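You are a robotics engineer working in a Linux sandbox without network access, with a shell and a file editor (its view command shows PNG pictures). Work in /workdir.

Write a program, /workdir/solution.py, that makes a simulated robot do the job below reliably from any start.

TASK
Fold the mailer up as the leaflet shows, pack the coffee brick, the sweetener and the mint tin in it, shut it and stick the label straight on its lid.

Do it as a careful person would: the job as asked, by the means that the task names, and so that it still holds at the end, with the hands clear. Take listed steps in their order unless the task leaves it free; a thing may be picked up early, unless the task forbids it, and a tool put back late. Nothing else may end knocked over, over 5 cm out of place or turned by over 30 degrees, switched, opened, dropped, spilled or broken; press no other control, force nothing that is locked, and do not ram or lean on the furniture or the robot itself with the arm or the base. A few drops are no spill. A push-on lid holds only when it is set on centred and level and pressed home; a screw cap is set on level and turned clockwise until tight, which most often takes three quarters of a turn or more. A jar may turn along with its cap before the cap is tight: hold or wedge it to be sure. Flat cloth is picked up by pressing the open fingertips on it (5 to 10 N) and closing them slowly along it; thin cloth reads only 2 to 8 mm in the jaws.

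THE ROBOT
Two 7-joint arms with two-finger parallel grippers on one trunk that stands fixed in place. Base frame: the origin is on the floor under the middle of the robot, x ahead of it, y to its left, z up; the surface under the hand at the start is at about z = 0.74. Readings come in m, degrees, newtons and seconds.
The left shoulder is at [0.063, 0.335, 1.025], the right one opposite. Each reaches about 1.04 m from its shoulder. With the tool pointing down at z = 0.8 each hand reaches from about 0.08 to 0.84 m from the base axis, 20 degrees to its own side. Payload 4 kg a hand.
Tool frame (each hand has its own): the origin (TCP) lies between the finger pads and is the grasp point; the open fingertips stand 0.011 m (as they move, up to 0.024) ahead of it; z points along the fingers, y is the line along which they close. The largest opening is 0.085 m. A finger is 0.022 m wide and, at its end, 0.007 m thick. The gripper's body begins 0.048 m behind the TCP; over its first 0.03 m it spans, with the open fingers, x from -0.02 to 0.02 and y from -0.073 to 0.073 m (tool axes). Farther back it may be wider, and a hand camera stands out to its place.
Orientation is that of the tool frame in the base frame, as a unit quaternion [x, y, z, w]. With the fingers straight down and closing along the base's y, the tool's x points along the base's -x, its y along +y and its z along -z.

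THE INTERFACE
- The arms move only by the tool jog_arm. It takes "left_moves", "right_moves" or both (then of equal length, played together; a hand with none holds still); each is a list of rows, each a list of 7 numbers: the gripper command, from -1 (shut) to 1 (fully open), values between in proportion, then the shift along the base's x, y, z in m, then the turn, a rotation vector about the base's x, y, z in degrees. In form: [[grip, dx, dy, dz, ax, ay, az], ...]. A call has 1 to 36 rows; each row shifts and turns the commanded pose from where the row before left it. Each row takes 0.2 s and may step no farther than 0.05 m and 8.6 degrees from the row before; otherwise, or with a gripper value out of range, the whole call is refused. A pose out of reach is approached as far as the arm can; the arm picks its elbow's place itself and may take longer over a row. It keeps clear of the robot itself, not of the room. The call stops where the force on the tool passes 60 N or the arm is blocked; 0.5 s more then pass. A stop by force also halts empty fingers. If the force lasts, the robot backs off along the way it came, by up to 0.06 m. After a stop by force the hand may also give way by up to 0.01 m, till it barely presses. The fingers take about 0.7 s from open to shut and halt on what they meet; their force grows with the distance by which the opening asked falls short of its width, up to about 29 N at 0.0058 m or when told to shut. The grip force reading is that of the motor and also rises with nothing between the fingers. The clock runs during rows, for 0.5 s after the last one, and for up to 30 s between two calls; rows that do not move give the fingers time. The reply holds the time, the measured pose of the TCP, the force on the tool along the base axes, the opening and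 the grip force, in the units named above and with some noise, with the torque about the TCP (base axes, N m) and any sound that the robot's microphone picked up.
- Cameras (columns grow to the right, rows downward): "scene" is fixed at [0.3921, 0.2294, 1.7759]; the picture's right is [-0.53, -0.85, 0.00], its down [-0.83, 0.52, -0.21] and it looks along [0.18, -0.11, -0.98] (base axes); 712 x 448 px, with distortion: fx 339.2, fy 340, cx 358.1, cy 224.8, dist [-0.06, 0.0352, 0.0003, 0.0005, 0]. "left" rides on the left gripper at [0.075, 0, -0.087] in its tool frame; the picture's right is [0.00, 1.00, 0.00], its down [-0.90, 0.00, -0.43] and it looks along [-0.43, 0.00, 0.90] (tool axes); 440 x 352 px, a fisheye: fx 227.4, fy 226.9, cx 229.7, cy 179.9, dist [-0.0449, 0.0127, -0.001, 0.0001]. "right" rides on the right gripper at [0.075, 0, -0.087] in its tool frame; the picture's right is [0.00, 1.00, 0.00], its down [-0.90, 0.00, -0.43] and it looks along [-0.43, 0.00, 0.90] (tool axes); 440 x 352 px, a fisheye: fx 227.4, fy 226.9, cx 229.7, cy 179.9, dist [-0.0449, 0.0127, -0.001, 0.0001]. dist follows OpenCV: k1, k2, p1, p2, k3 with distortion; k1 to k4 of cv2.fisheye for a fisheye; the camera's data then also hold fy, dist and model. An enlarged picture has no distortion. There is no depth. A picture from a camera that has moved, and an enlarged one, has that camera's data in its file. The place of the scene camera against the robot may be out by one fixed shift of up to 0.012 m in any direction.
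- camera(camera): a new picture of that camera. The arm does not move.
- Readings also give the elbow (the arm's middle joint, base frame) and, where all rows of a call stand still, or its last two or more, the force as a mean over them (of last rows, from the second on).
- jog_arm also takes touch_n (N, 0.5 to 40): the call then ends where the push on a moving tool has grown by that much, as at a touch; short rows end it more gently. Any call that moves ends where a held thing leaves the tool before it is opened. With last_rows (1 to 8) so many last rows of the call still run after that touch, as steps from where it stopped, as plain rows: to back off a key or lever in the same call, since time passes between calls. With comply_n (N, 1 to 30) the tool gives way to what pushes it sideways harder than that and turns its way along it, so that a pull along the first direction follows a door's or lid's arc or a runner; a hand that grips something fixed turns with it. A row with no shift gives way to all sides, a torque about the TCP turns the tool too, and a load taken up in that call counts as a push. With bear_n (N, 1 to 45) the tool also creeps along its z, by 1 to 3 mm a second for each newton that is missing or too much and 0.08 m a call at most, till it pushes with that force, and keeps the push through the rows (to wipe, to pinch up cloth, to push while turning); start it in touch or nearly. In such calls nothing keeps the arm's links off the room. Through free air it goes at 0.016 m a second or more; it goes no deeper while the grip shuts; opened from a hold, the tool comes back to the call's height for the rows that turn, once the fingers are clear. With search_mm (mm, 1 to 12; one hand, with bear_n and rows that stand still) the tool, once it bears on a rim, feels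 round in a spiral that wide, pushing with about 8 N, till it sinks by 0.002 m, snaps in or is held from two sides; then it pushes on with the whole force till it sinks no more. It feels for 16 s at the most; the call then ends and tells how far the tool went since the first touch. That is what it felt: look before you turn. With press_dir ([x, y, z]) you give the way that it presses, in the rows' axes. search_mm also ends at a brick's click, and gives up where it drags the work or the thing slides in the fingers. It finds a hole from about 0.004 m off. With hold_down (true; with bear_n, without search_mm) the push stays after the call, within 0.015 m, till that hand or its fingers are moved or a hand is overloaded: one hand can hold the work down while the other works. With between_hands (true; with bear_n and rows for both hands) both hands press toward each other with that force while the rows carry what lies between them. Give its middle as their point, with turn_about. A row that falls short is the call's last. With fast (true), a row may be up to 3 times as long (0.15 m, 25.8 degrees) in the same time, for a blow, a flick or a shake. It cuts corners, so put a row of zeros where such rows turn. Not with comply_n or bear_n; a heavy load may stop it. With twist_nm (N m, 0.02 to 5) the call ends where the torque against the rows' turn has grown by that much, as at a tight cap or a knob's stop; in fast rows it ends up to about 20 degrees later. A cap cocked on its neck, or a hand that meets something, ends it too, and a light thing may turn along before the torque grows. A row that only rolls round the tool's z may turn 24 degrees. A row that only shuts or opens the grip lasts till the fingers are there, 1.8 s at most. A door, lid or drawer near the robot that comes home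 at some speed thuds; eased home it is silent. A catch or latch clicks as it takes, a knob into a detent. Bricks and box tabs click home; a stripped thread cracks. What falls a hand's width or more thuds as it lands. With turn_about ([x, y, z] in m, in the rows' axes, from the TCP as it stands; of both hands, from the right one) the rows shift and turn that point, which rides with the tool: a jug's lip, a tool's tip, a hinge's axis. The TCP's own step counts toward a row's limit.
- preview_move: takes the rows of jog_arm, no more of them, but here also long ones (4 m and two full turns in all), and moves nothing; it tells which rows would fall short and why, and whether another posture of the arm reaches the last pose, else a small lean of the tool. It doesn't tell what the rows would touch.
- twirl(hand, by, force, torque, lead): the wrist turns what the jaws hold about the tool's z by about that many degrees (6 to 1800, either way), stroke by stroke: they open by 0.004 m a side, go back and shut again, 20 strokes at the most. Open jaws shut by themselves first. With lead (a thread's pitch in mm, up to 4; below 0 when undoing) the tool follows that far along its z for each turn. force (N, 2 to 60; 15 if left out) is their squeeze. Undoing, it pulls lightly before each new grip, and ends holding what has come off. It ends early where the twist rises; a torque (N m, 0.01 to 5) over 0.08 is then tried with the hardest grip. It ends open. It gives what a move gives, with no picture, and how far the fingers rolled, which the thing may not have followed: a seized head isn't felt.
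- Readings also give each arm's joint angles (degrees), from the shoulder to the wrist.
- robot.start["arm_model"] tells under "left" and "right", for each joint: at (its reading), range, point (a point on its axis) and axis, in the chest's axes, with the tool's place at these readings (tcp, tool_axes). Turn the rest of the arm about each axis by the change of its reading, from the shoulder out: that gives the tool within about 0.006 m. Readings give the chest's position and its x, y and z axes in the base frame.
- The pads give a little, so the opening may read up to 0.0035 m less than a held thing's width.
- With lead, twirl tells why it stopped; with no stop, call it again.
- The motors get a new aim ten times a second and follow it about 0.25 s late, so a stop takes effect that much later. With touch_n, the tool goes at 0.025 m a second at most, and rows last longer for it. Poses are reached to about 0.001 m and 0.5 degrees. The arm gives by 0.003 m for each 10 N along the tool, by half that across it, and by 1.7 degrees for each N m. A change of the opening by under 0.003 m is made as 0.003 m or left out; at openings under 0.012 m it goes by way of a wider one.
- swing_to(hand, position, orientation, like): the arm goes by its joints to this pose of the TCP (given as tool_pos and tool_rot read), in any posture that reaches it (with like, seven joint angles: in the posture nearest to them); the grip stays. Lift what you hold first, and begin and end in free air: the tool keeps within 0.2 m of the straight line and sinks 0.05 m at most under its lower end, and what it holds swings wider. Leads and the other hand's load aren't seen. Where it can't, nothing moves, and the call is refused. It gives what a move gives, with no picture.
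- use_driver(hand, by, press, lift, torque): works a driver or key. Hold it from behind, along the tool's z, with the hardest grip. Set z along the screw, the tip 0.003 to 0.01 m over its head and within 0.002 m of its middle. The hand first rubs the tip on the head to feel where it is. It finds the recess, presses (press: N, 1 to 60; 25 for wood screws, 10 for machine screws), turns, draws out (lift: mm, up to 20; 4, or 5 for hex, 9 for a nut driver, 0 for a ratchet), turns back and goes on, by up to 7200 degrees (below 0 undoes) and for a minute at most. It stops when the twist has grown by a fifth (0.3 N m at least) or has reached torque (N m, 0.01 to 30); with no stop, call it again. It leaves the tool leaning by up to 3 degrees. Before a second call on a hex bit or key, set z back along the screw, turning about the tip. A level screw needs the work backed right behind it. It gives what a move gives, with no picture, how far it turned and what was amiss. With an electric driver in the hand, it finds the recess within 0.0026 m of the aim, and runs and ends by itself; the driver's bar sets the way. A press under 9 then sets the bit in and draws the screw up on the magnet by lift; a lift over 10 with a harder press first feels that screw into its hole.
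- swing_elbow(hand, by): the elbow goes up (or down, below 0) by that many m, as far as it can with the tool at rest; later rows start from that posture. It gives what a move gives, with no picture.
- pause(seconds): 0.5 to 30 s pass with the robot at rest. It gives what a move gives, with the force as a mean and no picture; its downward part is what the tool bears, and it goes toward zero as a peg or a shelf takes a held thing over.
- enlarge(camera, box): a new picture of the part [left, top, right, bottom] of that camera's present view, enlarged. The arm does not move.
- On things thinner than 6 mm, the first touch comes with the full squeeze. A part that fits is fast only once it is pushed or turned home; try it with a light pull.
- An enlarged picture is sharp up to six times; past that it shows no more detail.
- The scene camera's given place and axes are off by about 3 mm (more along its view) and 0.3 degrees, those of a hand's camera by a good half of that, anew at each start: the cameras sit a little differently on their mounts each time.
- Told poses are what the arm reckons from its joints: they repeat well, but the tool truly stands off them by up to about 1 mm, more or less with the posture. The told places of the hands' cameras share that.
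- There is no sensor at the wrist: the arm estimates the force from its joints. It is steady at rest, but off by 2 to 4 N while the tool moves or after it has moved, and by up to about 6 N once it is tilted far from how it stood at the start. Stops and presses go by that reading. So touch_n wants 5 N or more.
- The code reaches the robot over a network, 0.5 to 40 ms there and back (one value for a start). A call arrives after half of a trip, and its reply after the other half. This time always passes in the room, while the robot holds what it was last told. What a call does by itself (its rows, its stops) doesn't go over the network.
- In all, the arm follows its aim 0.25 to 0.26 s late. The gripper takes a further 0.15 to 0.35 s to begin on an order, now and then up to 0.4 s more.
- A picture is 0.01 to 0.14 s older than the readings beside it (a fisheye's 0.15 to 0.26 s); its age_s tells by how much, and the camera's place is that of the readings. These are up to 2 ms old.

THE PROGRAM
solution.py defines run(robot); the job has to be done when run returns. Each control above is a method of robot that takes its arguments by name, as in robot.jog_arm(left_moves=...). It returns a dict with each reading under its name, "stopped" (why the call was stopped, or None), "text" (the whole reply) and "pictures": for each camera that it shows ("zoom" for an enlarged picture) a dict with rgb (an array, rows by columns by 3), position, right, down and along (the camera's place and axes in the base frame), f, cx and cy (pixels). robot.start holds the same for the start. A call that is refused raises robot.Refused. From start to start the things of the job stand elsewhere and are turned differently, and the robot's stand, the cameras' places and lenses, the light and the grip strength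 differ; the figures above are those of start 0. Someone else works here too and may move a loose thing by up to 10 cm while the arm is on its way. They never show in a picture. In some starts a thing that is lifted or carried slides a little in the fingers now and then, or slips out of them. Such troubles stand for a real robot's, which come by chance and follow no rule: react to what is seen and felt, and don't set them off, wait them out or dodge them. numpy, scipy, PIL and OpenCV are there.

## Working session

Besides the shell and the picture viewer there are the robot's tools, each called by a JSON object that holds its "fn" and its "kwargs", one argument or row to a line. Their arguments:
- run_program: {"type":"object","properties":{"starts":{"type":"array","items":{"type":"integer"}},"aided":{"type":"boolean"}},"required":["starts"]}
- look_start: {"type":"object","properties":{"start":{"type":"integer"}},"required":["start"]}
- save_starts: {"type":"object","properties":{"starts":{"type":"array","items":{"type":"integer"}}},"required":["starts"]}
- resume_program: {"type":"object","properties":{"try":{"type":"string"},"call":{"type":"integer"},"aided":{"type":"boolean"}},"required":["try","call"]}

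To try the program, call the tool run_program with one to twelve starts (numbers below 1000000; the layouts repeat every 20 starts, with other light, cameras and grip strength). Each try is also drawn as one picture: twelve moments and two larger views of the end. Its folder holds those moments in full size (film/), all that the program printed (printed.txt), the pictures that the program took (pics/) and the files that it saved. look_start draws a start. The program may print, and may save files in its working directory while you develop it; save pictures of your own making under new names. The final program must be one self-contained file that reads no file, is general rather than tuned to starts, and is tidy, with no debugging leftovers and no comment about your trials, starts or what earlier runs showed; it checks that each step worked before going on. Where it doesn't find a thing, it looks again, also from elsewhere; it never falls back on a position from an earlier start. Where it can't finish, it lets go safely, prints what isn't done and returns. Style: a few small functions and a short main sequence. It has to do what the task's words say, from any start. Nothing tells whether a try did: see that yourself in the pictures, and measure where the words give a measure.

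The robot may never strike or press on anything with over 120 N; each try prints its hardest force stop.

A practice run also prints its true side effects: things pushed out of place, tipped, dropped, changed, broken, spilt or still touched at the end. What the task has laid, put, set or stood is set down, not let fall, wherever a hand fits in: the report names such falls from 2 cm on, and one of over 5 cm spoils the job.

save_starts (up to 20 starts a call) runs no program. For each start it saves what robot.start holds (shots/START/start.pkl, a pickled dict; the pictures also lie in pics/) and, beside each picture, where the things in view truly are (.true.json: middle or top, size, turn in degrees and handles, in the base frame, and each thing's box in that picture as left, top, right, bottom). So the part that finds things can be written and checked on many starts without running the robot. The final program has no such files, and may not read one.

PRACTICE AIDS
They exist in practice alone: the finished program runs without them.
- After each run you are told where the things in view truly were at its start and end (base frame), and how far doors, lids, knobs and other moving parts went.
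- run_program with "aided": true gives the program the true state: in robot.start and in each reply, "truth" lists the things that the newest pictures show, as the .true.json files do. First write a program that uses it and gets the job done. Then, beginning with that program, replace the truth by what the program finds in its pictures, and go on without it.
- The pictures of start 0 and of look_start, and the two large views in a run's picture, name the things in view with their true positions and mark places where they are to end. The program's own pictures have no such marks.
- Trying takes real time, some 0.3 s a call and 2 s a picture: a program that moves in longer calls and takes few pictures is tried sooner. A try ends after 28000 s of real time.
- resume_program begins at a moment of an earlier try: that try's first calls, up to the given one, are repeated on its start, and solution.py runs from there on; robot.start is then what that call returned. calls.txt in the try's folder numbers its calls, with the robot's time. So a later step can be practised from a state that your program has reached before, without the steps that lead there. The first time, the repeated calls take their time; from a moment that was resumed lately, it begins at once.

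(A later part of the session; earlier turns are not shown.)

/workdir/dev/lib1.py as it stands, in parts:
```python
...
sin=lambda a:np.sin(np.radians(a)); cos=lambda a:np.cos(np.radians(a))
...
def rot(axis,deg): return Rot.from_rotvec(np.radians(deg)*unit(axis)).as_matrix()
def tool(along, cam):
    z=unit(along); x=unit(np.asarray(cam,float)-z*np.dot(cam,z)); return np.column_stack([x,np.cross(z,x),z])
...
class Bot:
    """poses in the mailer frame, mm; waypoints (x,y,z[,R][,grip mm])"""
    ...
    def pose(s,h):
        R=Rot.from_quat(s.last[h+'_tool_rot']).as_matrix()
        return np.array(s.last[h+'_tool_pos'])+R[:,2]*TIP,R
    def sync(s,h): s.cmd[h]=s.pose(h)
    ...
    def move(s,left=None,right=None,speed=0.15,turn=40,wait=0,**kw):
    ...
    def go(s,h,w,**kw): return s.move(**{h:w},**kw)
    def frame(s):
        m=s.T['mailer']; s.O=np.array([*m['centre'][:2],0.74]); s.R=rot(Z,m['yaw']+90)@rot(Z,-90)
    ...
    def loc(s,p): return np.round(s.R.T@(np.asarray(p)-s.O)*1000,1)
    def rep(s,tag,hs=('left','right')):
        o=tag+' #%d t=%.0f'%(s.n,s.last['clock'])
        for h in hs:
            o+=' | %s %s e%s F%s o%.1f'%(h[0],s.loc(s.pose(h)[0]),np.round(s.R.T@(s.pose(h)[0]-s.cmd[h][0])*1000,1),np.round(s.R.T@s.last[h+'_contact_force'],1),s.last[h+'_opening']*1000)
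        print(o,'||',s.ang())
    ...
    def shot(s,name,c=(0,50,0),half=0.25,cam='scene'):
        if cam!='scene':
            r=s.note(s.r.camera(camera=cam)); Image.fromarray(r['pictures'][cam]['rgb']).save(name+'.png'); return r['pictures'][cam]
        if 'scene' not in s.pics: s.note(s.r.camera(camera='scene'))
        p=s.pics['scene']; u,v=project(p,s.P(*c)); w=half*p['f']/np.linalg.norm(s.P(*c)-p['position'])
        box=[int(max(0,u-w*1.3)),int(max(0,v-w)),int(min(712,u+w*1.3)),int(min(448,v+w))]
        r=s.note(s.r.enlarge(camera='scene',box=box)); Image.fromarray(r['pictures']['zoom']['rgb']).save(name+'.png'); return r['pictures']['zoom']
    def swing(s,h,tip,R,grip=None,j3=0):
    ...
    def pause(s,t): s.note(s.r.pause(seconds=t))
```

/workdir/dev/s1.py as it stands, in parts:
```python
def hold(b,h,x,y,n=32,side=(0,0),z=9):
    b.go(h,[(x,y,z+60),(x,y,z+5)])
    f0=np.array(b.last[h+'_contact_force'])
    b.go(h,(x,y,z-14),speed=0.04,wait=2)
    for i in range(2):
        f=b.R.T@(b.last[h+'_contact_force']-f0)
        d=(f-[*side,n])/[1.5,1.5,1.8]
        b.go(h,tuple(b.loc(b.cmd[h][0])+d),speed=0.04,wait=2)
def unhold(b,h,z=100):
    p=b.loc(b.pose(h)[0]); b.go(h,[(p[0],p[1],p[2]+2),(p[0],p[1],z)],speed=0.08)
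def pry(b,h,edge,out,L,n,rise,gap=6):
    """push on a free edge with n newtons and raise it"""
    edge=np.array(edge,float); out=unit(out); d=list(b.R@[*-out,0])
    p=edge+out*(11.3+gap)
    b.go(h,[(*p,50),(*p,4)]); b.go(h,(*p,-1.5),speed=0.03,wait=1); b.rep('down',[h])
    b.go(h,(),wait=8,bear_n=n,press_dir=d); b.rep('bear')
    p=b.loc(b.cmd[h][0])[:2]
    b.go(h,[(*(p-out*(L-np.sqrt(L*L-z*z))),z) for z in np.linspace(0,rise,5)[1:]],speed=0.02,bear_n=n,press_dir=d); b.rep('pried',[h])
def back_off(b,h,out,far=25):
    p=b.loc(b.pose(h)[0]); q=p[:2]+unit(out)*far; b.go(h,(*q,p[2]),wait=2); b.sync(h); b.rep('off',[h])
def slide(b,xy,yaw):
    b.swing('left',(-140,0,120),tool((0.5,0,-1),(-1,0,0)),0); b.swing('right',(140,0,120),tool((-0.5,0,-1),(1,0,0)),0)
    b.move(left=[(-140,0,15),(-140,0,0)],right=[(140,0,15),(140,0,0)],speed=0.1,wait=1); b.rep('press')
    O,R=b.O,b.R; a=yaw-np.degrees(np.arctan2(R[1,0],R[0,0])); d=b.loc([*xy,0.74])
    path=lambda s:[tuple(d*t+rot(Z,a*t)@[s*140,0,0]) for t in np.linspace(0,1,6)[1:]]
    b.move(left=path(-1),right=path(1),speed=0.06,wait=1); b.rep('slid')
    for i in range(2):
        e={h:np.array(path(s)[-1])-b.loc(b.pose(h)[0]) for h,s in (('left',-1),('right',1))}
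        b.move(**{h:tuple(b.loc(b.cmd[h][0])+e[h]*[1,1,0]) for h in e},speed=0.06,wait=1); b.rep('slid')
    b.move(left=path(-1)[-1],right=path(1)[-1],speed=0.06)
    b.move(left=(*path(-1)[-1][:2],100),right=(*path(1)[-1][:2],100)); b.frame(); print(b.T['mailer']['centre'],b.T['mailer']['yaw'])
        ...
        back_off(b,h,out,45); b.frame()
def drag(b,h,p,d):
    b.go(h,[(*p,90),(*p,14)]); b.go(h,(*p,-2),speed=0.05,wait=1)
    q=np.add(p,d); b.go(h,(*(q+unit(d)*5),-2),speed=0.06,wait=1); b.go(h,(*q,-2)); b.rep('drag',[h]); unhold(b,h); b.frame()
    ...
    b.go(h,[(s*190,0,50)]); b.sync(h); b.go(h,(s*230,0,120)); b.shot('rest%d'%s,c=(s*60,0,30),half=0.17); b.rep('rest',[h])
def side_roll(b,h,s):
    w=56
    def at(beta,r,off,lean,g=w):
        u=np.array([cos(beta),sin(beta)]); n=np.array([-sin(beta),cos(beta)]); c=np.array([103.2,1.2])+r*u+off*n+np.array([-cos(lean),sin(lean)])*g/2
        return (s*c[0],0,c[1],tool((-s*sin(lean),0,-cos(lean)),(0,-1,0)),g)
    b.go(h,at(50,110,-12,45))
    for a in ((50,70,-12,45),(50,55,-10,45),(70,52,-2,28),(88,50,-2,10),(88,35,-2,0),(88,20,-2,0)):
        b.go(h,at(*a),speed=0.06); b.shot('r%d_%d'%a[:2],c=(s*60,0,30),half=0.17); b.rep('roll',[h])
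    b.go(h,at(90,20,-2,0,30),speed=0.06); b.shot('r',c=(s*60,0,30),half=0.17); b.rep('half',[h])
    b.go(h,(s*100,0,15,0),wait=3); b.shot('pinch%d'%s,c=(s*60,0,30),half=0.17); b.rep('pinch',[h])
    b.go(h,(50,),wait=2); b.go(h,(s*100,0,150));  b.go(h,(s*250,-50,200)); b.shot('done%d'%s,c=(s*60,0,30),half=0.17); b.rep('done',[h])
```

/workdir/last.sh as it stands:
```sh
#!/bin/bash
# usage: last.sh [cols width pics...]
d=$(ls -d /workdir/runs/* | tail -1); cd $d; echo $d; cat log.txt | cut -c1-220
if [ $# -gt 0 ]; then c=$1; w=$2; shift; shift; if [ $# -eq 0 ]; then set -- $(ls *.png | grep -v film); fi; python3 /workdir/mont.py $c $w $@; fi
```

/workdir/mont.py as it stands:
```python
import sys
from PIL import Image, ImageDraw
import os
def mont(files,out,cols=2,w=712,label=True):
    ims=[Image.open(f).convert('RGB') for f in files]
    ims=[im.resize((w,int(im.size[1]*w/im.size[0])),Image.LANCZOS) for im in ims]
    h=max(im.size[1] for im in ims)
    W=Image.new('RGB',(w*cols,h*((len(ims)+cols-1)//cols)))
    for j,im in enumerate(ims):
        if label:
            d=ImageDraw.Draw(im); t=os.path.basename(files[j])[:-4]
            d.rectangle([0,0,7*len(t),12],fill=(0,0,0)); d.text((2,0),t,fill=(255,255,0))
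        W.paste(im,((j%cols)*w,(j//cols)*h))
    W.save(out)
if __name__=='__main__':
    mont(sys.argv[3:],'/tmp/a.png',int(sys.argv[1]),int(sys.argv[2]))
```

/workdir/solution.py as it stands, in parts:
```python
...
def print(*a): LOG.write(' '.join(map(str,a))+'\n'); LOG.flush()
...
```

{"fn": "resume_program", "kwargs": {
  "try": "026_start2",
  "call": 119,
  "aided": true
}}

```text
start 2: the program ran to its end; ended at 296 s after 32 calls; force stops 0; side effects: parcel is still touched; picture: runs/027_start2/film.png
truly, at the start (base frame, m): mailer middle [0.445, -0.063, 0.741], turned -80.0 degrees; coffee brick middle [0.381, 0.233, 0.751], turned -73.0 degrees; mailer inside top [0.449, -0.063, 0.743], turned -80.0 degrees; sweetener middle [0.478, 0.256, 0.75], turned 18.0 degrees; mint tin middle [0.58, 0.189, 0.75], turned -108.0 degrees; label middle [0.611, -0.319, 0.815], turned -100.0 degrees; mailer right outer wall middle [0.469, -0.199, 0.741], turned to 0.0 degrees (shut 90.0, open 0.0); mailer right wall top middle [0.476, -0.236, 0.741], turned to 0.0 degrees (shut 90.0, open 0.0); mailer right back ear middle [0.566, -0.174, 0.741], turned to 0.0 degrees (shut 90.0, open 0.0); mailer right inner wall middle [0.483, -0.273, 0.741], turned to 0.0 degrees (shut 90.0, open 0.0); mailer right front ear middle [0.37, -0.209, 0.741], turned to -0.0 degrees (shut 90.0, open 0.0); label feeder middle [0.646, -0.325, 0.777], turned -100.0 degrees; mailer left back ear middle [0.52, 0.082, 0.741], turned to 0.0 degrees (shut 90.0, open 0.0); mailer left inner wall middle [0.407, 0.146, 0.741], turned to 0.0 degrees (shut 90.0, open 0.0); mailer back wall middle [0.544, -0.045, 0.741], turned to -0.0 degrees (shut 90.0, open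 0.0); mailer left lid wing middle [0.622, 0.089, 0.741], turned to 0.0 degrees (shut 90.0, open 0.0)
truly, at the end (base frame, m): mailer middle [0.455, -0.038, 0.741], turned -90.0 degrees; coffee brick middle [0.377, 0.258, 0.751], turned -72.0 degrees; mailer inside top [0.459, -0.038, 0.743], turned -90.0 degrees; sweetener middle [0.478, 0.256, 0.75], turned 18.0 degrees; mint tin middle [0.58, 0.189, 0.75], turned -108.0 degrees; label middle [0.611, -0.319, 0.815], turned -100.0 degrees; mailer right inner wall middle [0.455, -0.157, 0.822], turned to 15.5 degrees (shut 90.0, open 0.0); mailer right wall top middle [0.455, -0.184, 0.797], turned to 73.5 degrees (shut 90.0, open 0.0); mailer front wall middle [0.385, -0.038, 0.776], turned to 84.7 degrees (shut 90.0, open 0.0); mailer back wall middle [0.527, -0.038, 0.776], turned to 79.7 degrees (shut 90.0, open 0.0); mailer right outer wall middle [0.455, -0.164, 0.768], turned to 49.4 degrees (shut 90.0, open 0.0); mailer right front ear middle [0.415, -0.14, 0.777], turned to 85.8 degrees (shut 90.0, open 0.0); mailer left outer wall middle [0.455, 0.1, 0.742], turned to 0.0 degrees (shut 90.0, open 0.0); mailer right lid wing middle [0.545, -0.156, 0.874], turned to 0.1 degrees (shut 90.0, open 0.0); mailer left front ear middle [0.379, 0.091, 0.774], turned to -12.2 degrees (shut 90.0, open 0.0); mailer left back ear middle [0.528, 0.092, 0.774], turned to -0.9 degrees (shut 90.0, open 0.0)
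truly, parts that move: mailer right outer wall turns from 90 (shut) to 0 (open) degrees: 0 at the start, 0 to 91.6 on the way, 49.4 at the end; mailer right wall top turns from 90 (shut) to 0 (open) degrees: 0 at the start, 0 to 123.8 on the way, 73.5 at the end; mailer right back ear turns from 90 (shut) to 0 (open) degrees: 0 at the start, 0 to 138 on the way, 80.5 at the end; mailer right inner wall turns from 90 (shut) to 0 (open) degrees: 0 at the start, 0 to 35 on the way, 15.5 at the end; mailer right front ear turns from 90 (shut) to 0 (open) degrees: -0 at the start, -0 to 110.2 on the way, 85.8 at the end; mailer left back ear turns from 90 (shut) to 0 (open) degrees: 0 at the start, -0.9 to 0 on the way, -0.9 at the end; mailer left inner wall turns from 90 (shut) to 0 (open) degrees: 0 at the start, 0 to 0 on the way, 0 at the end; mailer back wall turns from 90 (shut) to 0 (open) degrees: -0 at the start, -0 to 87.6 on the way, 79.7 at the end
```

```bash
cd /workdir; ./last.sh 2 600 rest1.png r50_55.png pinch1.png done1.png
```

```text
/workdir/runs/027_start2
down #2 t=253 | r [198.5  -0.4   0.5] e[-0.8 -0.4  2. ] F[ 1.2 -0.8  5.8] o0.0 || [0. 0.] -90.0 0 bw=78 fw=81 lfe=-12 rbe=82 rfe=86 riw=14 rwt=72
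bear #3 t=255 | l [-39.9  -1.3   8.4] e[0. 0. 0.] F[-2.7  0.4 33.3] o0.0 | r [185.4   0.4   0.5] e[0. 0. 0.] F[ 6.3 -1.8  5. ] o0.0 || [0. 0.] -90.0 0 bw=78 fw=81 lfe=-12 rbe=82 rfe=86 riw=14 rwt=82
pried #4 t=258 | r [166.6   0.2  46.6] e[0. 0. 0.] F[6.1 0.9 3.3] o0.0 || [0. 0.] -90.0 0 bw=78 fw=81 lfe=-12 rbe=82 rfe=86 riw=14 row=41 rwt=76
up #8 t=269 | r [114.    0.2  49.2] e[-1.   0.2 -0.8] F[ 4.9 -0.5  0.2] o0.0 || [0. 0.] -90.0 0 bw=77 fw=82 lfe=-12 rbe=101 rfe=100 riw=13 row=92 rwt=61
rest #11 t=272 | r [230.1   0.1 120.5] e[0.1 0.1 0.5] F[-0.8  0.2  0.9] o0.0 || [0. 0.] -90.0 0 bw=77 fw=82 lfe=-12 riw=13 rwt=61
roll #14 t=277 | r [136.9  -0.4  65.6] e[-0.7 -0.4 -1.3] F[ 0.6 -0.1  2.6] o56.0 || [0. 0.] -90.0 0 bw=77 fw=82 lfe=-12 rbe=82 rfe=86 riw=13 row=52 rwt=69
roll #16 t=278 | r [125.7  -0.4  56.4] e[-0.7 -0.4 -0.3] F[-0.3  0.8  1.9] o56.0 || [0. 0.] -90.0 0 bw=77 fw=82 lfe=-12 rbe=82 rfe=86 riw=14 row=54 rwt=84
roll #18 t=280 | r [97.6 -0.  62.7] e[-0.5 -0.   0.2] F[ 2.2 -2.3  2.4] o56.4 || [0. 0.] -90.0 0 bw=77 fw=82 lfe=-12 rbe=97 rfe=86 riw=15 row=71 rwt=83
roll #20 t=281 | r [78.2  0.2 58.2] e[-1.1  0.2  2.2] F[-0.1 -1.7  5.7] o56.4 || [0. 0.] -90.0 0 bw=86 fw=84 rbe=135 rfe=110 riw=20 row=90 rwt=77
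roll #22 t=283 | r [69.8  0.6 48.4] e[-8.6  0.6 12.3] F[-9.9 -5.5 26.1] o71.2 || [0. 0.] -90.0 0 bw=88 fw=85 lfe=-12 rbe=138 rfe=106 riw=35 row=92 rwt=65
roll #24 t=284 | r [76.1  1.7 25. ] e[-1.8  1.7  3.9] F[-1.3  1.8  6.3] o74.4 || [0. 0.] -90.0 0 bw=85 fw=85 lfe=-12 rbe=128 rfe=89 riw=24 row=88 rwt=75
half #26 t=286 | r [87.8  1.6 23.7] e[-2.4  1.6  2.5] F[-2.7 -0.4  5.2] o70.4 || [0. 0.] -90.0 0 bw=82 fw=85 lfe=-12 rbe=112 rfe=88 riw=24 row=80 rwt=77
   STOP stopped in row 3 (right hand): the held thing left the tool; the commanded pose is now the
pinch #28 t=288 | r [92.1  2.2 26.1] e[0. 0. 0.] F[-1.3 -2.   6.6] o70.0 || [ 1. -0.] -90.0 0 bw=81 fw=85 lfe=-12 rbe=105 rfe=88 riw=26 row=76 rwt=77
   STOP stopped in row 3 (right hand): the held thing left the tool; the commanded pose is now the
   STOP stopped in row 3 (right hand): the held thing left the tool; the commanded pose is now the
done #32 t=296 | r [138.6 -13.4  90. ] e[0. 0. 0.] F[ 1.5 -0.6 -0.4] o51.2 || [-18.   2.] -90.0 0 bw=80 fw=85 lfe=-12 rbe=80 rfe=86 riw=16 row=49 rwt=74
```

View /tmp/a.png

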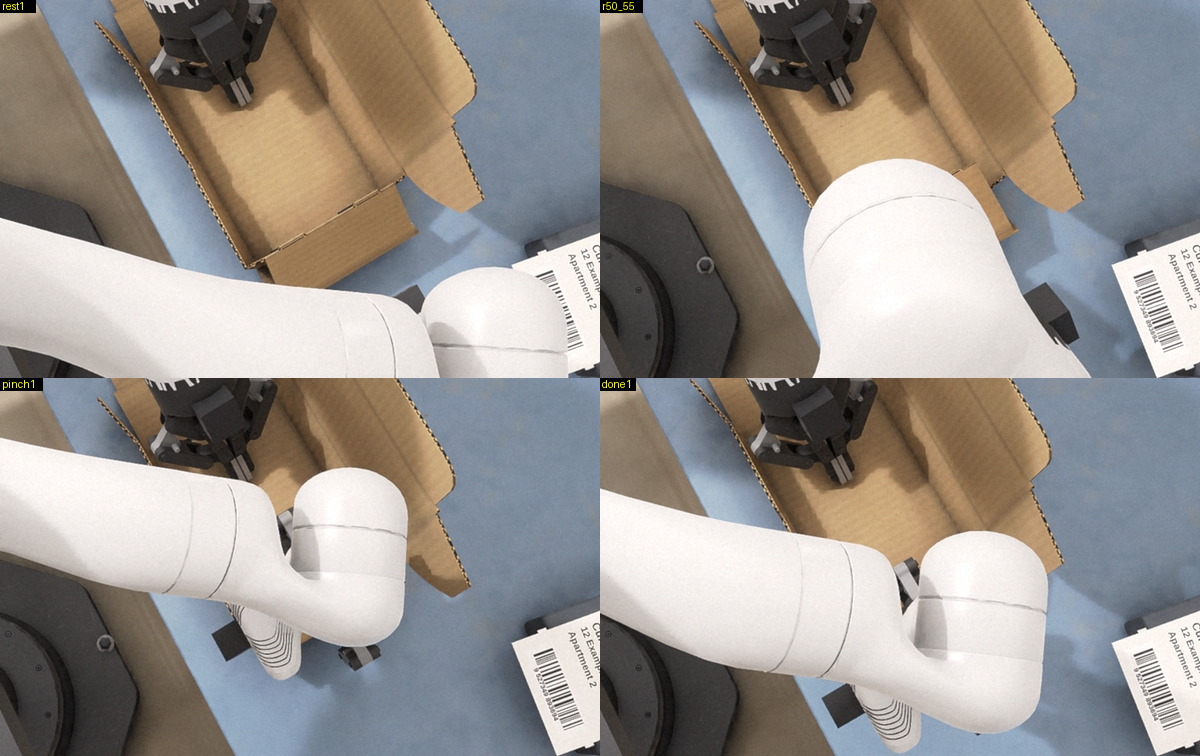

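```bash
cd /workdir; python3 - <<'EOF'
s=open('dev/s1.py').read()
s=s[:s.index('def side_roll')]
s+='''def side_roll(b,h,s):
    w=50
    def at(beta,r,off,lean,g=w):
        u=np.array([cos(beta),sin(beta)]); n=np.array([-sin(beta),cos(beta)]); c=np.array([103.2,1.2])+r*u+off*n+np.array([-cos(lean),sin(lean)])*g/2
        return (s*c[0],0,c[1],tool((-s*sin(lean),0,-cos(lean)),(0,-1,0)),g)
    b.go(h,at(50,110,-12,50))
    for a in ((50,70,-12,50),(50,55,-9,50),(70,55,-2,50),(87,55,-2,45),(87,55,-2,30),(87,55,-2,15),(87,50,-2,5),(87,38,-2,0,46),(88,28,-2,0,36),(90,22,-2,0,24)):
        b.go(h,at(*a),speed=0.06); b.shot('r%d_%d'%a[:2],c=(s*60,0,30),half=0.17); b.rep('roll',[h])
    b.go(h,(s*100,0,15,0),wait=3); b.shot('pinch%d'%s,c=(s*60,0,30),half=0.17); b.rep('pinch',[h])
    b.go(h,(50,),wait=2); b.go(h,(s*100,0,150));  b.go(h,(s*250,-50,200)); b.shot('done%d'%s,c=(s*60,0,30),half=0.17); b.rep('done',[h])
'''
open('dev/s1.py','w').write(s)
EOF
cat > dev/e4.py <<'EOF'
def run(robot):
    b=Bot(robot); h='right'
    side_roll(b,'right',1)
EOF
cat dev/lib1.py dev/s1.py dev/e4.py > solution.py; sed -n '126,133p' runs/027_start2/calls.txt
```

```text
126 268.7 s camera
127 268.7 s enlarge
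128 270.6 s jog_arm
129 271.7 s jog_arm
130 271.7 s enlarge
131 275.3 s jog_arm
132 276.6 s jog_arm
133 276.6 s enlarge
```

{"fn": "resume_program", "kwargs": {
  "try": "027_start2",
  "call": 130,
  "aided": true
}}

```text
start 2: the program ran to its end; ended at 299 s after 28 calls; force stops 0; side effects: parcel is still touched; picture: runs/028_start2/film.png
truly, at the start (base frame, m): mailer middle [0.445, -0.063, 0.741], turned -80.0 degrees; coffee brick middle [0.381, 0.233, 0.751], turned -73.0 degrees; mailer inside top [0.449, -0.063, 0.743], turned -80.0 degrees; sweetener middle [0.478, 0.256, 0.75], turned 18.0 degrees; mint tin middle [0.58, 0.189, 0.75], turned -108.0 degrees; label middle [0.611, -0.319, 0.815], turned -100.0 degrees; mailer right outer wall middle [0.469, -0.199, 0.741], turned to 0.0 degrees (shut 90.0, open 0.0); mailer right wall top middle [0.476, -0.236, 0.741], turned to 0.0 degrees (shut 90.0, open 0.0); mailer right back ear middle [0.566, -0.174, 0.741], turned to 0.0 degrees (shut 90.0, open 0.0); mailer right inner wall middle [0.483, -0.273, 0.741], turned to 0.0 degrees (shut 90.0, open 0.0); mailer right front ear middle [0.37, -0.209, 0.741], turned to -0.0 degrees (shut 90.0, open 0.0); label feeder middle [0.646, -0.325, 0.777], turned -100.0 degrees; mailer left back ear middle [0.52, 0.082, 0.741], turned to 0.0 degrees (shut 90.0, open 0.0); mailer left inner wall middle [0.407, 0.146, 0.741], turned to 0.0 degrees (shut 90.0, open 0.0); mailer back wall middle [0.544, -0.045, 0.741], turned to -0.0 degrees (shut 90.0, open 0.0); mailer left lid wing middle [0.622, 0.089, 0.741], turned to 0.0 degrees (shut 90.0, open 0.0)
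truly, at the end (base frame, m): mailer middle [0.456, -0.067, 0.741], turned -90.0 degrees; coffee brick middle [0.382, 0.239, 0.751], turned -74.0 degrees; mailer inside top [0.46, -0.067, 0.743], turned -90.0 degrees; sweetener middle [0.478, 0.256, 0.75], turned 18.0 degrees; mint tin middle [0.58, 0.189, 0.75], turned -108.0 degrees; label middle [0.611, -0.319, 0.815], turned -100.0 degrees; mailer left outer wall middle [0.455, 0.071, 0.742], turned to 0.0 degrees (shut 90.0, open 0.0); mailer front wall middle [0.384, -0.067, 0.775], turned to 81.7 degrees (shut 90.0, open 0.0); mailer left front ear middle [0.378, 0.062, 0.773], turned to -12.1 degrees (shut 90.0, open 0.0); mailer back wall middle [0.529, -0.067, 0.776], turned to 79.6 degrees (shut 90.0, open 0.0); mailer left back ear middle [0.528, 0.063, 0.774], turned to -0.9 degrees (shut 90.0, open 0.0); mailer left wall top middle [0.455, 0.109, 0.742], turned to 0.3 degrees (shut 90.0, open 0.0); mailer left lid wing middle [0.546, 0.052, 0.874], turned to 0.3 degrees (shut 90.0, open 0.0); mailer left inner wall middle [0.455, 0.146, 0.742], turned to -0.1 degrees (shut 90.0, open 0.0); mailer lid middle [0.547, -0.066, 0.873], turned to -0.2 degrees (shut 90.0, open 0.0); mailer right front ear middle [0.415, -0.169, 0.779], turned to 86.0 degrees (shut 90.0, open 0.0)
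truly, parts that move: mailer right outer wall turns from 90 (shut) to 0 (open) degrees: 0 at the start, 0 to 93.2 on the way, 88.3 at the end; mailer right wall top turns from 90 (shut) to 0 (open) degrees: 0 at the start, 0 to 83.2 on the way, 47.4 at the end; mailer right back ear turns from 90 (shut) to 0 (open) degrees: 0 at the start, 0 to 104.1 on the way, 89.3 at the end; mailer right inner wall turns from 90 (shut) to 0 (open) degrees: 0 at the start, 0 to 111.9 on the way, 62.7 at the end; mailer right front ear turns from 90 (shut) to 0 (open) degrees: -0 at the start, -0 to 112.9 on the way, 86 at the end; mailer left back ear turns from 90 (shut) to 0 (open) degrees: 0 at the start, -0.9 to 0 on the way, -0.9 at the end; mailer left inner wall turns from 90 (shut) to 0 (open) degrees: 0 at the start, -0.1 to 0 on the way, -0.1 at the end; mailer back wall turns from 90 (shut) to 0 (open) degrees: -0 at the start, -0 to 81.6 on the way, 79.6 at the end
```

```bash
cd /workdir; ./last.sh 2 600 pinch1.png done1.png
```

```text
/workdir/runs/028_start2
roll #4 t=276 | r [140.8  -0.3  64.6] e[-0.6 -0.3 -1.6] F[0.1 0.5 2. ] o50.0 || [0. 0.] -90.0 0 bw=77 fw=82 lfe=-12 rbe=82 rfe=86 riw=13 row=52 rwt=64
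roll #6 t=278 | r [128.7   0.   55.7] e[-0.7  0.  -1. ] F[0.2 1.4 2.8] o50.0 || [0. 0.] -90.0 0 bw=77 fw=82 lfe=-12 rbe=82 rfe=86 riw=14 row=53 rwt=83
roll #8 t=279 | r [107.1  -0.2  70.1] e[-0.7 -0.2 -1.2] F[1.5 0.4 1.2] o50.0 || [0. 0.] -90.0 0 bw=76 fw=82 lfe=-12 rbe=83 rfe=86 riw=14 row=68 rwt=74
roll #10 t=281 | r [89.9  0.2 72.5] e[-0.5  0.2 -1.2] F[2.2 0.5 1. ] o50.4 || [0. 0.] -90.0 0 bw=76 fw=82 lfe=-12 rbe=92 rfe=88 riw=13 row=84 rwt=67
roll #12 t=282 | r [85.9 -0.1 67.8] e[-0.6 -0.1 -0.7] F[ 0.2 -0.8  3.6] o50.4 || [0. 0.] -90.0 0 bw=76 fw=82 lfe=-12 rbe=94 rfe=89 riw=17 row=86 rwt=64
roll #14 t=284 | r [81.8  0.3 63.9] e[-2.1  0.3  1.4] F[ 0.5 -2.3  7.3] o50.8 || [0. 0.] -90.0 0 bw=77 fw=82 lfe=-12 rbe=102 rfe=93 riw=34 row=91 rwt=57
roll #16 t=285 | r [79.8  0.5 57.2] e[-3.1  0.5  4. ] F[-0.3 -3.  11.3] o52.0 || [0. 0.] -90.0 0 bw=77 fw=81 lfe=-12 rfe=113 riw=66 row=93 rwt=39
roll #18 t=287 | r [77.   0.3 51. ] e[-7.2  0.3 12. ] F[-6.4 -6.5 27.9] o55.2 || [0. 0.] -90.0 0 bw=77 fw=80 lfe=-12 rfe=106 riw=97 row=92 rwt=16
   STOP stopped in row 1 (right hand): the held thing left the tool; the commanded pose is now the
roll #20 t=289 | r [83.8  0.6 32.5] e[0. 0. 0.] F[ 1.8 -1.9  3.8] o48.4 || [0. 0.] -90.0 0 bw=79 fw=81 lfe=-12 rfe=90 riw=112 row=89 rwt=33
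roll #22 t=290 | r [85.8  0.9 31. ] e[-7.4  0.9  7.8] F[-8.5 -3.5 20.2] o45.6 || [0. 1.] -90.0 0 bw=80 fw=81 lfe=-12 rfe=89 riw=111 row=89 rwt=40
pinch #24 t=293 | r [96.2  2.4 20.2] e[-3.8  2.4  5.2] F[-5.2  0.6 12.6] o48.4 || [11.  3.] -90.0 0 bw=81 fw=81 lfe=-12 rbe=90 rfe=90 riw=111 row=89 rwt=47
done #28 t=299 | r [249.5 -50.  197.9] e[-0.5 -0.  -2.1] F[-1.7  0.3  1.1] o49.6 || [11.  3.] -90.0 0 bw=80 fw=82 lfe=-12 rfe=86
```

View /tmp/a.png

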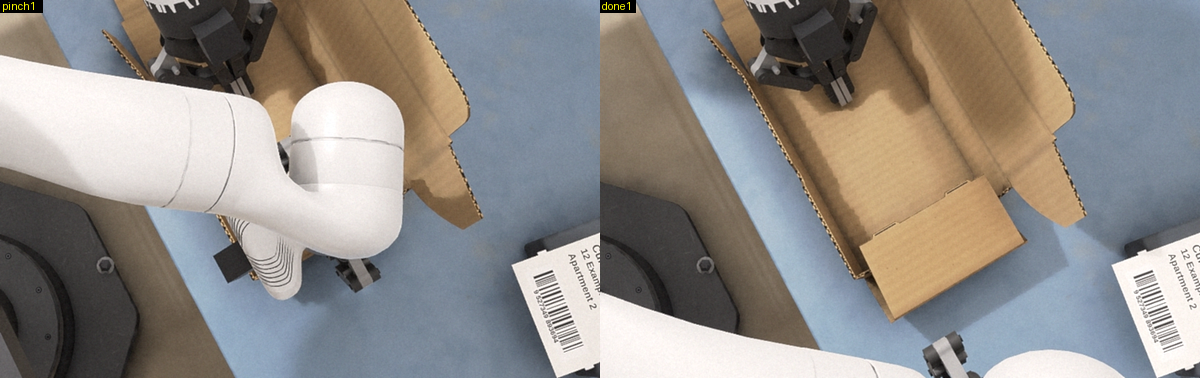

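```bash
cd /workdir; ls runs/023_start2 runs/022_start2; cat runs/023_start2/log.txt | cut -c1-200; ls dev; cat dev/e3.py | head -50
```

```text
runs/022_start2:
a4.png
a7.png
calls.txt
film
film.png
log.txt
pics
printed.txt
solution.py

runs/023_start2:
a.png
b.png
calls.txt
film
film.png
log.txt
pics
printed.txt
solution.py
drag t=83 | l [-1.2  7.2  9.1] e[-1.2  7.2  9.1] F[-0.6  6.8 14.6] o0.0 || [  2.1 -27.2] -85.0 0 fw=87 lfe=-12 rfe=-12
   swing right [13.5, 67.4, 11.9, 32.6, -31.2, 80.7, 1.0]
down t=104 | r [ 44.8 345.1   2.2] e[-0.2 -0.7  3.7] F[ 1.  -0.6  4.7] o0.0 || [1.1 0.9] -85.0 0 
bear t=106 | l [-19.2 179.6   8.9] e[ 4.7  1.9 22.3] F[-1.3 -4.6 33. ] o0.0 | r [ 48.2 337.4   2.6] e[0. 0. 0.] F[ 2.3 13.8  0.3] o0.0 || [-2.1 -0.8] -86.0 0 
pried t=109 | r [ 43.1 319.3  27.9] e[0. 0. 0.] F[-0.3 -1.3 -0.7] o0.0 || [-2.2 -1.8] -87.0 0 tf=7
off t=110 | r [ 44.9 345.2  29.5] e[0. 0. 0.] F[-0.2 -0.3  0.6] o0.0 || [-2.2 -1.8] -87.0 0 tf=7
down t=112 | r [ 44.9 346.9   2.1] e[-0.1  1.1  3.6] F[ 0.1 -1.3  4.7] o0.0 || [0. 0.] -87.0 0 tf=7
bear t=114 | l [-22.9 180.2   8.9] e[ 5.1  1.5 22.3] F[-0.8 -5.  33.2] o0.0 | r [ 45.9 339.1   2.6] e[0. 0. 0.] F[ 0.4 11.7  3.1] o0.0 || [-1.   0.1] -87.0 0 tf=7
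pried t=118 | r [ 46.2 319.6  41.4] e[0. 0. 0.] F[0.5 7.  0.7] o0.0 || [-1.   0.1] -87.0 0 tf=48
over t=119 | l [-22.9 180.2   9. ] e[ 5.1  1.5 22.4] F[-0.6 -4.9 33. ] o0.0 | r [ 44.4 267.9  44.3] e[-0.6 -2.1 -2.7] F[-0.2  5.3  0. ] o0.0 || [-1.   0.1] -87.0 0 tf=104
off t=120 | r [ 43.  324.   41.5] e[0. 0. 0.] F[ 0.6 -0.8  0.8] o0.0 || [-1.   0.1] -87.0 0 tf=50
fold t=123 | l [-21.9 180.    9. ] e[ 5.1  1.4 22.4] F[-1.4 -8.1 33.5] o0.0 | r [ 65.8 250.3  43.9] e[0.8 7.1 6.4] F[-0.3 10.3  3.3] o0.0 || [0. 0.] -87.0 0 tf=124
rest t=125 | r [ 64.9 305.4 100.4] e[-0.1  0.4  0.4] F[0.7 0.7 0.6] o0.0 || [0. 0.] -87.0 0 tf=63
pinch t=143 | l [-160.1   20.7    8.2] e[ 2.2  4.9 15.8] F[ 1.4  2.  35. ] o0.0 | r [ 28.9 264.   34.5] e[-1.1  1.  -0.5] F[-2.3  1.5 -0.1] o3.2 || [1.1 1.9] -87.0 0 lfe=-12 lwt=2 lid=2 tf=96
arc10 t=144 | r [ 30.  258.3  69.4] e[-0.   0.4 -1. ] F[ 0.3 -1.4 -1.2] o3.2 || [1.1 1.9] -87.0 0 bw=8 lfe=-12 lwt=2 lid=7 tf=84
arc20 t=146 | r [ 29.5 248.4 102.5] e[-0.5 -0.4 -1.7] F[-0.  -2.7 -2.6] o3.2 || [1.1 1.9] -87.0 0 bw=16 lfe=-12 low=-2 lwt=3 lid=10 tf=74
arc35 t=147 | r [ 29.2 224.6 148.5] e[-0.8 -0.1 -2.1] F[-2.4 -2.  -3.5] o2.8 || [1.1 1.9] -87.0 0 bw=30 lfe=-12 low=-5 lwt=6 lid=10 tf=60
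arc50 t=148 | r [ 29.4 189.9 187.1] e[-0.6  0.6 -2.2] F[-2.3 -2.1 -3.8] o2.8 || [0.1 2. ] -87.0 0 bw=44 lfe=-12 low=-7 lwt=8 lid=10 tf=46
arc70 t=150 | r [ 29.6 129.8 222.8] e[-0.4  0.8 -1.3] F[-2.3  0.3 -3.6] o2.8 || [0.1 2. ] -87.0 0 bw=66 lfe=-12 low=-9 lwt=9 lid=8 tf=27
arc90 t=151 | r [ 29.6  60.8 233.7] e[-0.4  2.2 -2.1] F[-2.2  1.  -4.3] o2.8 || [0.1 1. ] -87.0 0 bw=86 lfe=-12 low=-9 lwt=10 lid=7 tf=10
arc110 t=153 | r [ 30.3  -9.8 220.8] e[ 0.3  3.1 -2.1] F[-1.6  3.6 -3.3] o2.8 || [0.1 1. ] -87.0 0 bw=107 lfe=-12 low=-10 lwt=10 lid=6 tf=-4
arc125 t=154 | r [ 29.8 -57.6 196.3] e[-0.2  4.  -1.6] F[-2.6  5.3 -4. ] o3.2 || [0. 0.] -87.0 0 fw=87 lfe=-12 low=-10 lwt=10 lid=5 tf=-14
arc135 t=155 | r [ 28.9 -85.6 173.8] e[-1.1  4.5 -0.9] F[-2.9  6.6 -4.1] o3.2 || [ 0.9 -1.1] -88.0 0 fw=87 lfe=-12 low=-9 lwt=10 lid=5 tf=-21
arc142 t=156 | r [  29.1 -100.9  156.2] e[-0.9  5.4 -0.2] F[-3.   6.4 -2.1] o3.2 || [ 1.8 -4.1] -88.0 0 fw=87 lfe=-12 low=-7 lwt=8 lid=7 tf=-26
arc148 t=157 | r [  29.  -112.9  138.3] e[-1.   5.4 -0.9] F[-1.9  9.  -1.7] o3.2 || [ 1.7 -5.1] -89.0 1 fw=87 lbe=-3 lfe=-12 low=-5 lwt=6 lid=11 tf=-33
held t=168 | r [  29.  -113.5  138.5] e[-1.   4.8 -0.6] F[-2.1  6.5 -1.2] o3.6 || [ 1.7 -6.1] -89.0 1 fw=87 lbe=-7 lfe=-12 low=-5 lwt=5 lid=9 tf=-32
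e1.py
e2.py
e3.py
e4.py
kin.py
lib0.py
lib1.py
s1.py
def run(robot):
    b=Bot(robot); b.frame(); P,D=b.P,b.D
    c=np.array([0.46,-0.27,0.74])
    b.swing("right",c+Z*0.12,tool(-Z,X),-1)
    for g in (-1,):
      for ax,angs in ((1,(0,-8,-16,-30,-45,8,16,30)),(0,(8,16,25,35,-8,-16,-25,-35,0))):
        for a in angs:
            R0=tool(-Z,X); R=rot(R0[:,ax],a)@R0
            w=(0.011 if ax==1 else 0.0065)*abs(np.sin(np.radians(a)))
            b.move(right=[(c+Z*0.02,R,g),(c+Z*(w+0.003),)])
            b.move(right=(c+Z*(w-0.004),),speed=0.01,wait=1)
            p,Rm=b.pose('right'); n=Rm.T@(-Z)
            print(ax,a,'n',n,'h %.2f'%((p[2]-0.74)*1000),'F',b.last['right_contact_force'])
```

```bash
cd /workdir; sed -n '/^def run/,$p' runs/023_start2/solution.py; cat dev/kin.py; python3 - <<'EOF'
import json,glob
for i in range(20):
    T={}
    for f in glob.glob(f'shots/{i}/**/*.true.json',recursive=True):
        t=json.load(open(f))
        for x in (t if isinstance(t,list) else t['things']): T[x['name']]=x
    o='%2d '%i
    for n in ('mailer','coffee brick','sweetener','mint tin','label'):
        x=T.get(n); o+=' %s %s'%(n[:2],'(%.2f,%5.2f,%4d)'%(*(x.get('centre') or x.get('top'))[:2],x.get('yaw',0)) if x else None)
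    print(o,'|',' '.join('%s(%.2f,%.2f)'%(n[:9],*(x.get('centre') or x.get('top'))[:2]) for n,x in T.items() if not n.startswith(('mailer','coffee b','sweet','mint','label')))[:150])
EOF
```

```text
def run(robot):
    b=Bot(robot); h='right'
    drag(b,'left',(0,45),(0,-40))
    b.go('left',(-20,180,100))
    RR=tool((-0.36,0,-1),(0,1,0))
    b.swing(h,(60,330,80),RR)
    hold(b,'left',-20,180,side=(0,-3))
    pry(b,h,(45,328.5),(0,1),63.5,14,33); back_off(b,h,(0,1)); b.frame()
    pry(b,h,(45,328.5),(0,1),63.5,12,43); p=b.loc(b.cmd[h][0]); b.go(h,[(45,p[1]-15,47),(45,270,47)],speed=0.06); b.rep('over'); back_off(b,h,(0,1),60); b.frame()
    def at(a,r=48,x=65): return (x,265+11.3+r*cos(a)+1.2*sin(a),2.7+r*sin(a)-1.2*cos(a))
    b.go(h,[(65,325,38),(65,295,42)]+[at(t) for t in (90,105,120,135)],speed=0.1,wait=1); b.rep('fold')
    b.go(h,[at(120),at(90),(65,305,50),(65,305,100)]); b.rep('rest',['right'])
    unhold(b,'left',120); b.frame()
    b.go('left',(-160,20,120,tool((0.6,0,-1),(-1,0,0))))
    hold(b,'left',-160,20)
    RP=lambda psi:tool((-0.0,-cos(psi),-sin(psi)),(1,0,0))
    b.go(h,[(30,275,110,RP(100),85)]); b.go(h,[(30,275,25)]); b.shot('a')
    b.go(h,(0,),wait=3); b.go(h,(30,263,35),wait=2); b.rep('pinch')
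    for a,psi in ((10,100),(20,100),(35,100),(50,100),(70,100),(90,103),(110,108),(125,112),(135,115),(142,115),(148,115)):
        R0=200.5
        b.go(h,(30,66.5+R0*cos(a)+35*cos(psi),1.2+R0*sin(a)+35*sin(psi),RP(psi)),speed=0.08); b.rep('arc%d'%a,[h])
    b.shot('b'); b.pause(10); b.rep('held',[h])
import numpy as np,pickle
from scipy.spatial.transform import Rotation as Rot
from scipy.optimize import least_squares
D=pickle.load(open('/workdir/shots/0/start.pkl','rb')); AM=D['arm_model']; CH=np.array([0,0,1.025])
def fk(h,q,pts=False):
    m=AM[h]; R=np.eye(3); t=np.zeros(3); P=[]
    for a,p,d in zip(np.array(m['axis']),np.array(m['point']),np.radians(np.array(q)-m['at'])):
        P.append(R@p+t+CH)
        r=Rot.from_rotvec(a/np.linalg.norm(a)*d).as_matrix(); t=t+R@(p-r@p); R=R@r
    T=R@np.array(m['tool_axes']).T; p=R@np.array(m['tcp'])+t+CH
    return (p,T,np.array(P)) if pts else (p,T)
def ik(h,tip,R,q0=None,j3=0):
    lim=np.array(AM[h]['range']); t=tip-R[:,2]*0.0235; w=t-R[:,2]*0.31; sg=1 if h=='right' else -1
    best=None
    for j7 in ((0,120,-120) if q0 is None else (None,)):
        q=np.array([np.degrees(np.arctan2(sg*w[1]+0.335,w[0]-0.06)),40,j3,85,0,55,j7],float) if q0 is None else np.clip(q0,lim[:,0]+1e-3,lim[:,1]-1e-3)
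        def f(x):
            p,T=fk(h,x); return np.r_[(p-t)*1000,Rot.from_matrix(T@R.T).as_rotvec()*300,(x[2]-q[2])*0.01]
        s=least_squares(f,q,bounds=(lim[:,0],lim[:,1])); e=np.linalg.norm(s.fun[:6])
        if best is None or e<best[1]-0.05: best=(s.x,e)
    return best
def tool(along,cam):
    z=np.array(along,float); z/=np.linalg.norm(z); x=np.array(cam,float)-z*np.dot(cam,z); x/=np.linalg.norm(x); return np.column_stack([x,np.cross(z,x),z])
RM=Rot.from_euler('z',-90,degrees=True).as_matrix()
def chk(h,c,p,along,cam):
    q,e=ik(h,np.array([c[0],c[1],0.74])+RM@np.array(p)/1000,RM@tool(along,cam)); print(h[0],c,p,along,cam,np.round(q).astype(int),'err %.1f'%e)
if __name__=='__main__':
    print(fk('right',AM['right']['at'])[0],fk('left',AM['left']['at'])[0])
    for xc in (0.40,0.42,0.44,0.46):
        for l in (0,0.36,0.7,1):
            chk('right',(xc,0),(45,346,0),(-l,0,-1),(0,1,0))
 0  ma (0.48, 0.00, -96) co (0.49, 0.33,-136) sw (0.62, 0.25,-131) mi (0.84, 0.28, -68) la (0.72,-0.24,-113) | 
 1  ma (0.51, 0.11,-106) co (0.45, 0.43, -35) sw (0.73, 0.34,-164) mi (0.75, 0.26, 165) la (0.67,-0.30, -76) | 
 2  ma (0.45,-0.06, -80) co (0.38, 0.23, -73) sw (0.48, 0.26,  18) mi (0.58, 0.19,-108) la (0.61,-0.32,-100) | 
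 3  ma (0.38, 0.10,-130) co (0.31, 0.34, 108) sw (0.41, 0.37, -45) mi (0.69, 0.29, -86) la (0.48,-0.27, -75) | 
 4  ma (0.69, 0.04,  96) co (0.43, 0.24, -91) sw (0.53, 0.26,-139) mi (0.79, 0.34, 158) la (0.54,-0.32, -98) | 
 5  ma (0.40, 0.04, -93) co (0.56, 0.29,-100) sw (0.30, 0.31,  70) mi (0.69, 0.24, 115) la (0.49,-0.30, -69) | 
 6  ma (0.57, 0.09, -95) co (0.44, 0.36, -23) sw (0.74, 0.30,-155) mi (0.84, 0.36,  -6) la (0.68,-0.26,-128) | 
 7  ma (0.43, 0.06,-118) co (0.43, 0.34,  -3) sw (0.67, 0.26, 130) mi (0.30, 0.29,-102) la (0.61,-0.36, -65) | 
 8  ma (0.39,-0.02, -74) co (0.29, 0.33,   3) sw (0.56, 0.25,  91) mi (0.67, 0.21,  42) la (0.47,-0.40, -66) | 
 9  ma (0.50,-0.14,  14) co (0.36, 0.24,  22) sw (0.54, 0.24, 179) mi (0.66, 0.23,  -2) la (0.65,-0.33,-128) | 
10  ma (0.39,-0.04,-110) co (0.39, 0.29,  59) sw (0.28, 0.24,-110) mi (0.59, 0.13,-101) la (0.57,-0.35, -76) | 
11  ma (0.42,-0.02,-101) co (0.76, 0.09, 120) sw (0.58, 0.28, 146) mi (0.63, 0.15, -29) la (0.38,-0.43, -95) | 
12  ma (0.54, 0.10, -83) co (0.47, 0.42, 156) sw (0.73, 0.35,-139) mi (0.82, 0.34, -29) la (0.71,-0.23, -93) | 
13  ma (0.38, 0.14,-121) co (0.30, 0.37, -34) sw (0.62, 0.33,  10) mi (0.61, 0.26, -82) la (0.52,-0.30, -65) | 
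14  ma (0.54,-0.01, -98) co (0.69, 0.21, 171) sw (0.60, 0.31, -71) mi (0.79, 0.17, -62) la (0.66,-0.39, -70) | 
15  ma (0.44,-0.03, -61) co (0.72, 0.28, -49) sw (0.41, 0.33,  53) mi (0.61, 0.31, -19) la (0.60,-0.32, -76) | 
16  ma (0.46, 0.01, -60) co (0.39, 0.36, -96) sw (0.76, 0.31, -25) mi (0.55, 0.31,-108) la (0.60,-0.30, -92) | 
17  ma (0.59, 0.10, -94) co (0.43, 0.33,  68) sw (0.53, 0.43,-144) mi (0.75, 0.31, -78) la (0.49,-0.30, -86) | 
18  ma (0.44,-0.12, -77) co (0.40, 0.20,-144) sw (0.55, 0.20,  81) mi (0.80, 0.15, -99) la (0.51,-0.43, -91) | 
19  ma (0.34,-0.12, -95) co (0.52, 0.12, -60) sw (0.66, 0.21, 158) mi (0.66, 0.09, -65) la (0.45,-0.45, -77) | green cof(0.43,-0.57)
```

```bash
cd /workdir; python3 - <<'EOF'
s=open('dev/s1.py').read()
a=s.index('def slide'); b=s.index('def drag')
s=s[:a]+'''def slide(b,xy,yaw,w=215):
    b.move(left=(-w,0,120,tool((0,0,-1),(-1,0,0)),0),right=(w,0,120,tool((0,0,-1),(1,0,0)),0))
    b.move(left=[(-w,0,15),(-w,0,-8)],right=[(w,0,15),(w,0,-8)],speed=0.1,wait=1); b.rep('press')
    O,R=b.O,b.R; a=yaw-np.degrees(np.arctan2(R[1,0],R[0,0])); d=b.loc([*xy,0.74])
    path=lambda s:[tuple(d*t+rot(Z,a*t)@[s*w,0,-8]) for t in np.linspace(0,1,6)[1:]]
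    b.move(left=path(-1),right=path(1),speed=0.06,wait=1); b.rep('slid')
    for i in range(2):
        e={h:np.array(path(s)[-1])-b.loc(b.pose(h)[0]) for h,s in (('left',-1),('right',1))}
        b.move(**{h:tuple(b.loc(b.cmd[h][0])+e[h]*[1,1,0]) for h in e},speed=0.06,wait=1); b.rep('slid')
    b.move(left=path(-1)[-1],right=path(1)[-1],speed=0.06)
    b.move(left=(*path(-1)[-1][:2],100),right=(*path(1)[-1][:2],100)); b.frame(); print(b.T['mailer']['centre'],b.T['mailer']['yaw'])
def flap(b):
    h='right'
    b.go('left',(-20,180,100,tool((0.7,0,-1),(-1,0,0))))
    b.swing(h,(60,330,80),tool((-0.36,0,-1),(0,1,0)))
    hold(b,'left',-20,180,side=(0,-3))
    pry(b,h,(45,328.5),(0,1),63.5,14,33); back_off(b,h,(0,1)); b.frame()
    pry(b,h,(45,328.5),(0,1),63.5,12,43); p=b.loc(b.cmd[h][0]); b.go(h,[(45,p[1]-15,47),(45,270,47)],speed=0.06); b.rep('over'); back_off(b,h,(0,1),60); b.frame()
    def at(a,r=48,x=65): return (x,265+11.3+r*cos(a)+1.2*sin(a),2.7+r*sin(a)-1.2*cos(a))
    b.go(h,[(65,325,38),(65,295,42)]+[at(t) for t in (90,105,120,135)],speed=0.1,wait=1); b.rep('fold')
    b.go(h,[at(120),at(90),(65,305,50),(65,305,100)]); b.rep('rest',['right'])
    unhold(b,'left',120); b.frame()
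def back_wall(b):
    h='right'
    b.go('left',(-200,20,120,tool((0.6,0,-1),(-1,0,0))))
    hold(b,'left',-200,20)
    RP=lambda psi:tool((-0.0,-cos(psi),-sin(psi)),(1,0,0)); R0=198.5
    b.go(h,[(30,275,110,RP(100),85)]); b.go(h,[(30,275,25)])
    b.go(h,(0,),wait=3); b.go(h,(30,263,35),wait=2); b.rep('pinch')
    arc=lambda L:[(30,66.5+R0*cos(a)+35*cos(psi),1.2+R0*sin(a)+35*sin(psi),RP(psi)) for a,psi in L]
    b.go(h,arc(((10,100),(20,100),(35,100),(50,100),(70,100),(90,103),(110,112),(122,115))),speed=0.1); b.rep('arc',[h]); b.pause(3)
    b.go(h,arc(((105,105),(90,90),(75,80),(65,75))),speed=0.1)
    b.go(h,(85,),wait=2); p=b.loc(b.cmd[h][0]); b.go(h,(p[0],p[1]+30,p[2]+90)); b.sync(h); b.shot('a'); b.rep('let go')
    b.frame()
    def at(a,r=130,x=20): return (x,66.5+r*cos(a)+11.3+1.2*sin(a),1.2+r*sin(a)-1.2*cos(a))
    b.go(h,[(20,250,290,tool((-0.2,0,-1),(0,1,0)),0),(20,250,130),(20,160,125)]+[at(t) for t in (75,90,105,120,135)],speed=0.12); b.rep('lid135')
    for t in (145,155,163,170): b.go(h,at(t),speed=0.06); b.rep('lid%d'%t,[h])
    b.shot('b'); b.pause(10); b.rep('held',[h])
    b.go(h,[at(t) for t in (150,130,110,90,80)]+[(20,170,130),(200,170,250)],speed=0.12); unhold(b,'left',150); b.shot('c'); b.frame(); b.rep('back')
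def front_wall(b):
    b.move(left=(-20,10,100,tool((0.7,0.2,-1),(0,-1,0))),right=[(220,-60,200,tool((0,0,-1),(1,0,0))),(100,-140,100,tool((0,0,-1),(1,-1,0))),(25,-152,80,tool((0,0,-1),(0,-1,0)))])
    hold(b,'left',-10,25,side=(0,3))
    pry(b,'right',(25,-135),(0,-1),68.5,14,35); back_off(b,'right',(0,-1)); b.frame()
    pry(b,'right',(25,-135),(0,-1),68.5,12,46); p=b.loc(b.cmd['right'][0]); b.go('right',[(25,p[1]+15,50),(25,-72,50)],speed=0.06); b.rep('over'); back_off(b,'right',(0,-1),70); b.frame()
    def at(a,r=52,x=70): return (x,-66.5-11.3-r*cos(a)-1.2*sin(a),1.2+r*sin(a)-1.2*cos(a))
    b.go('right',[(70,-140,38),(70,-100,45)]+[at(t) for t in (90,105,120,135,150)],speed=0.1,wait=1); b.rep('fold')
    b.go('right',at(165),speed=0.05); b.pause(10); b.rep('fold')
    b.go('right',[at(140),at(120),at(90),(70,-110,50),(70,-130,100)]); b.rep('rest',['right'])
    unhold(b,'left'); b.frame()
'''+s[b:]
open('dev/s1.py','w').write(s)
EOF
cat > dev/e4.py <<'EOF'
def run(robot):
    b=Bot(robot); h='right'
    slide(b,(0.40,-0.08),-90)
    flap(b)
    back_wall(b)
    b.go('left',(-40,0,150))
    drag(b,'left',(0,-10),(0,60))
    front_wall(b); b.shot('d')
EOF
cat dev/lib1.py dev/s1.py dev/e4.py > solution.py
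```

```text
(no output)
```

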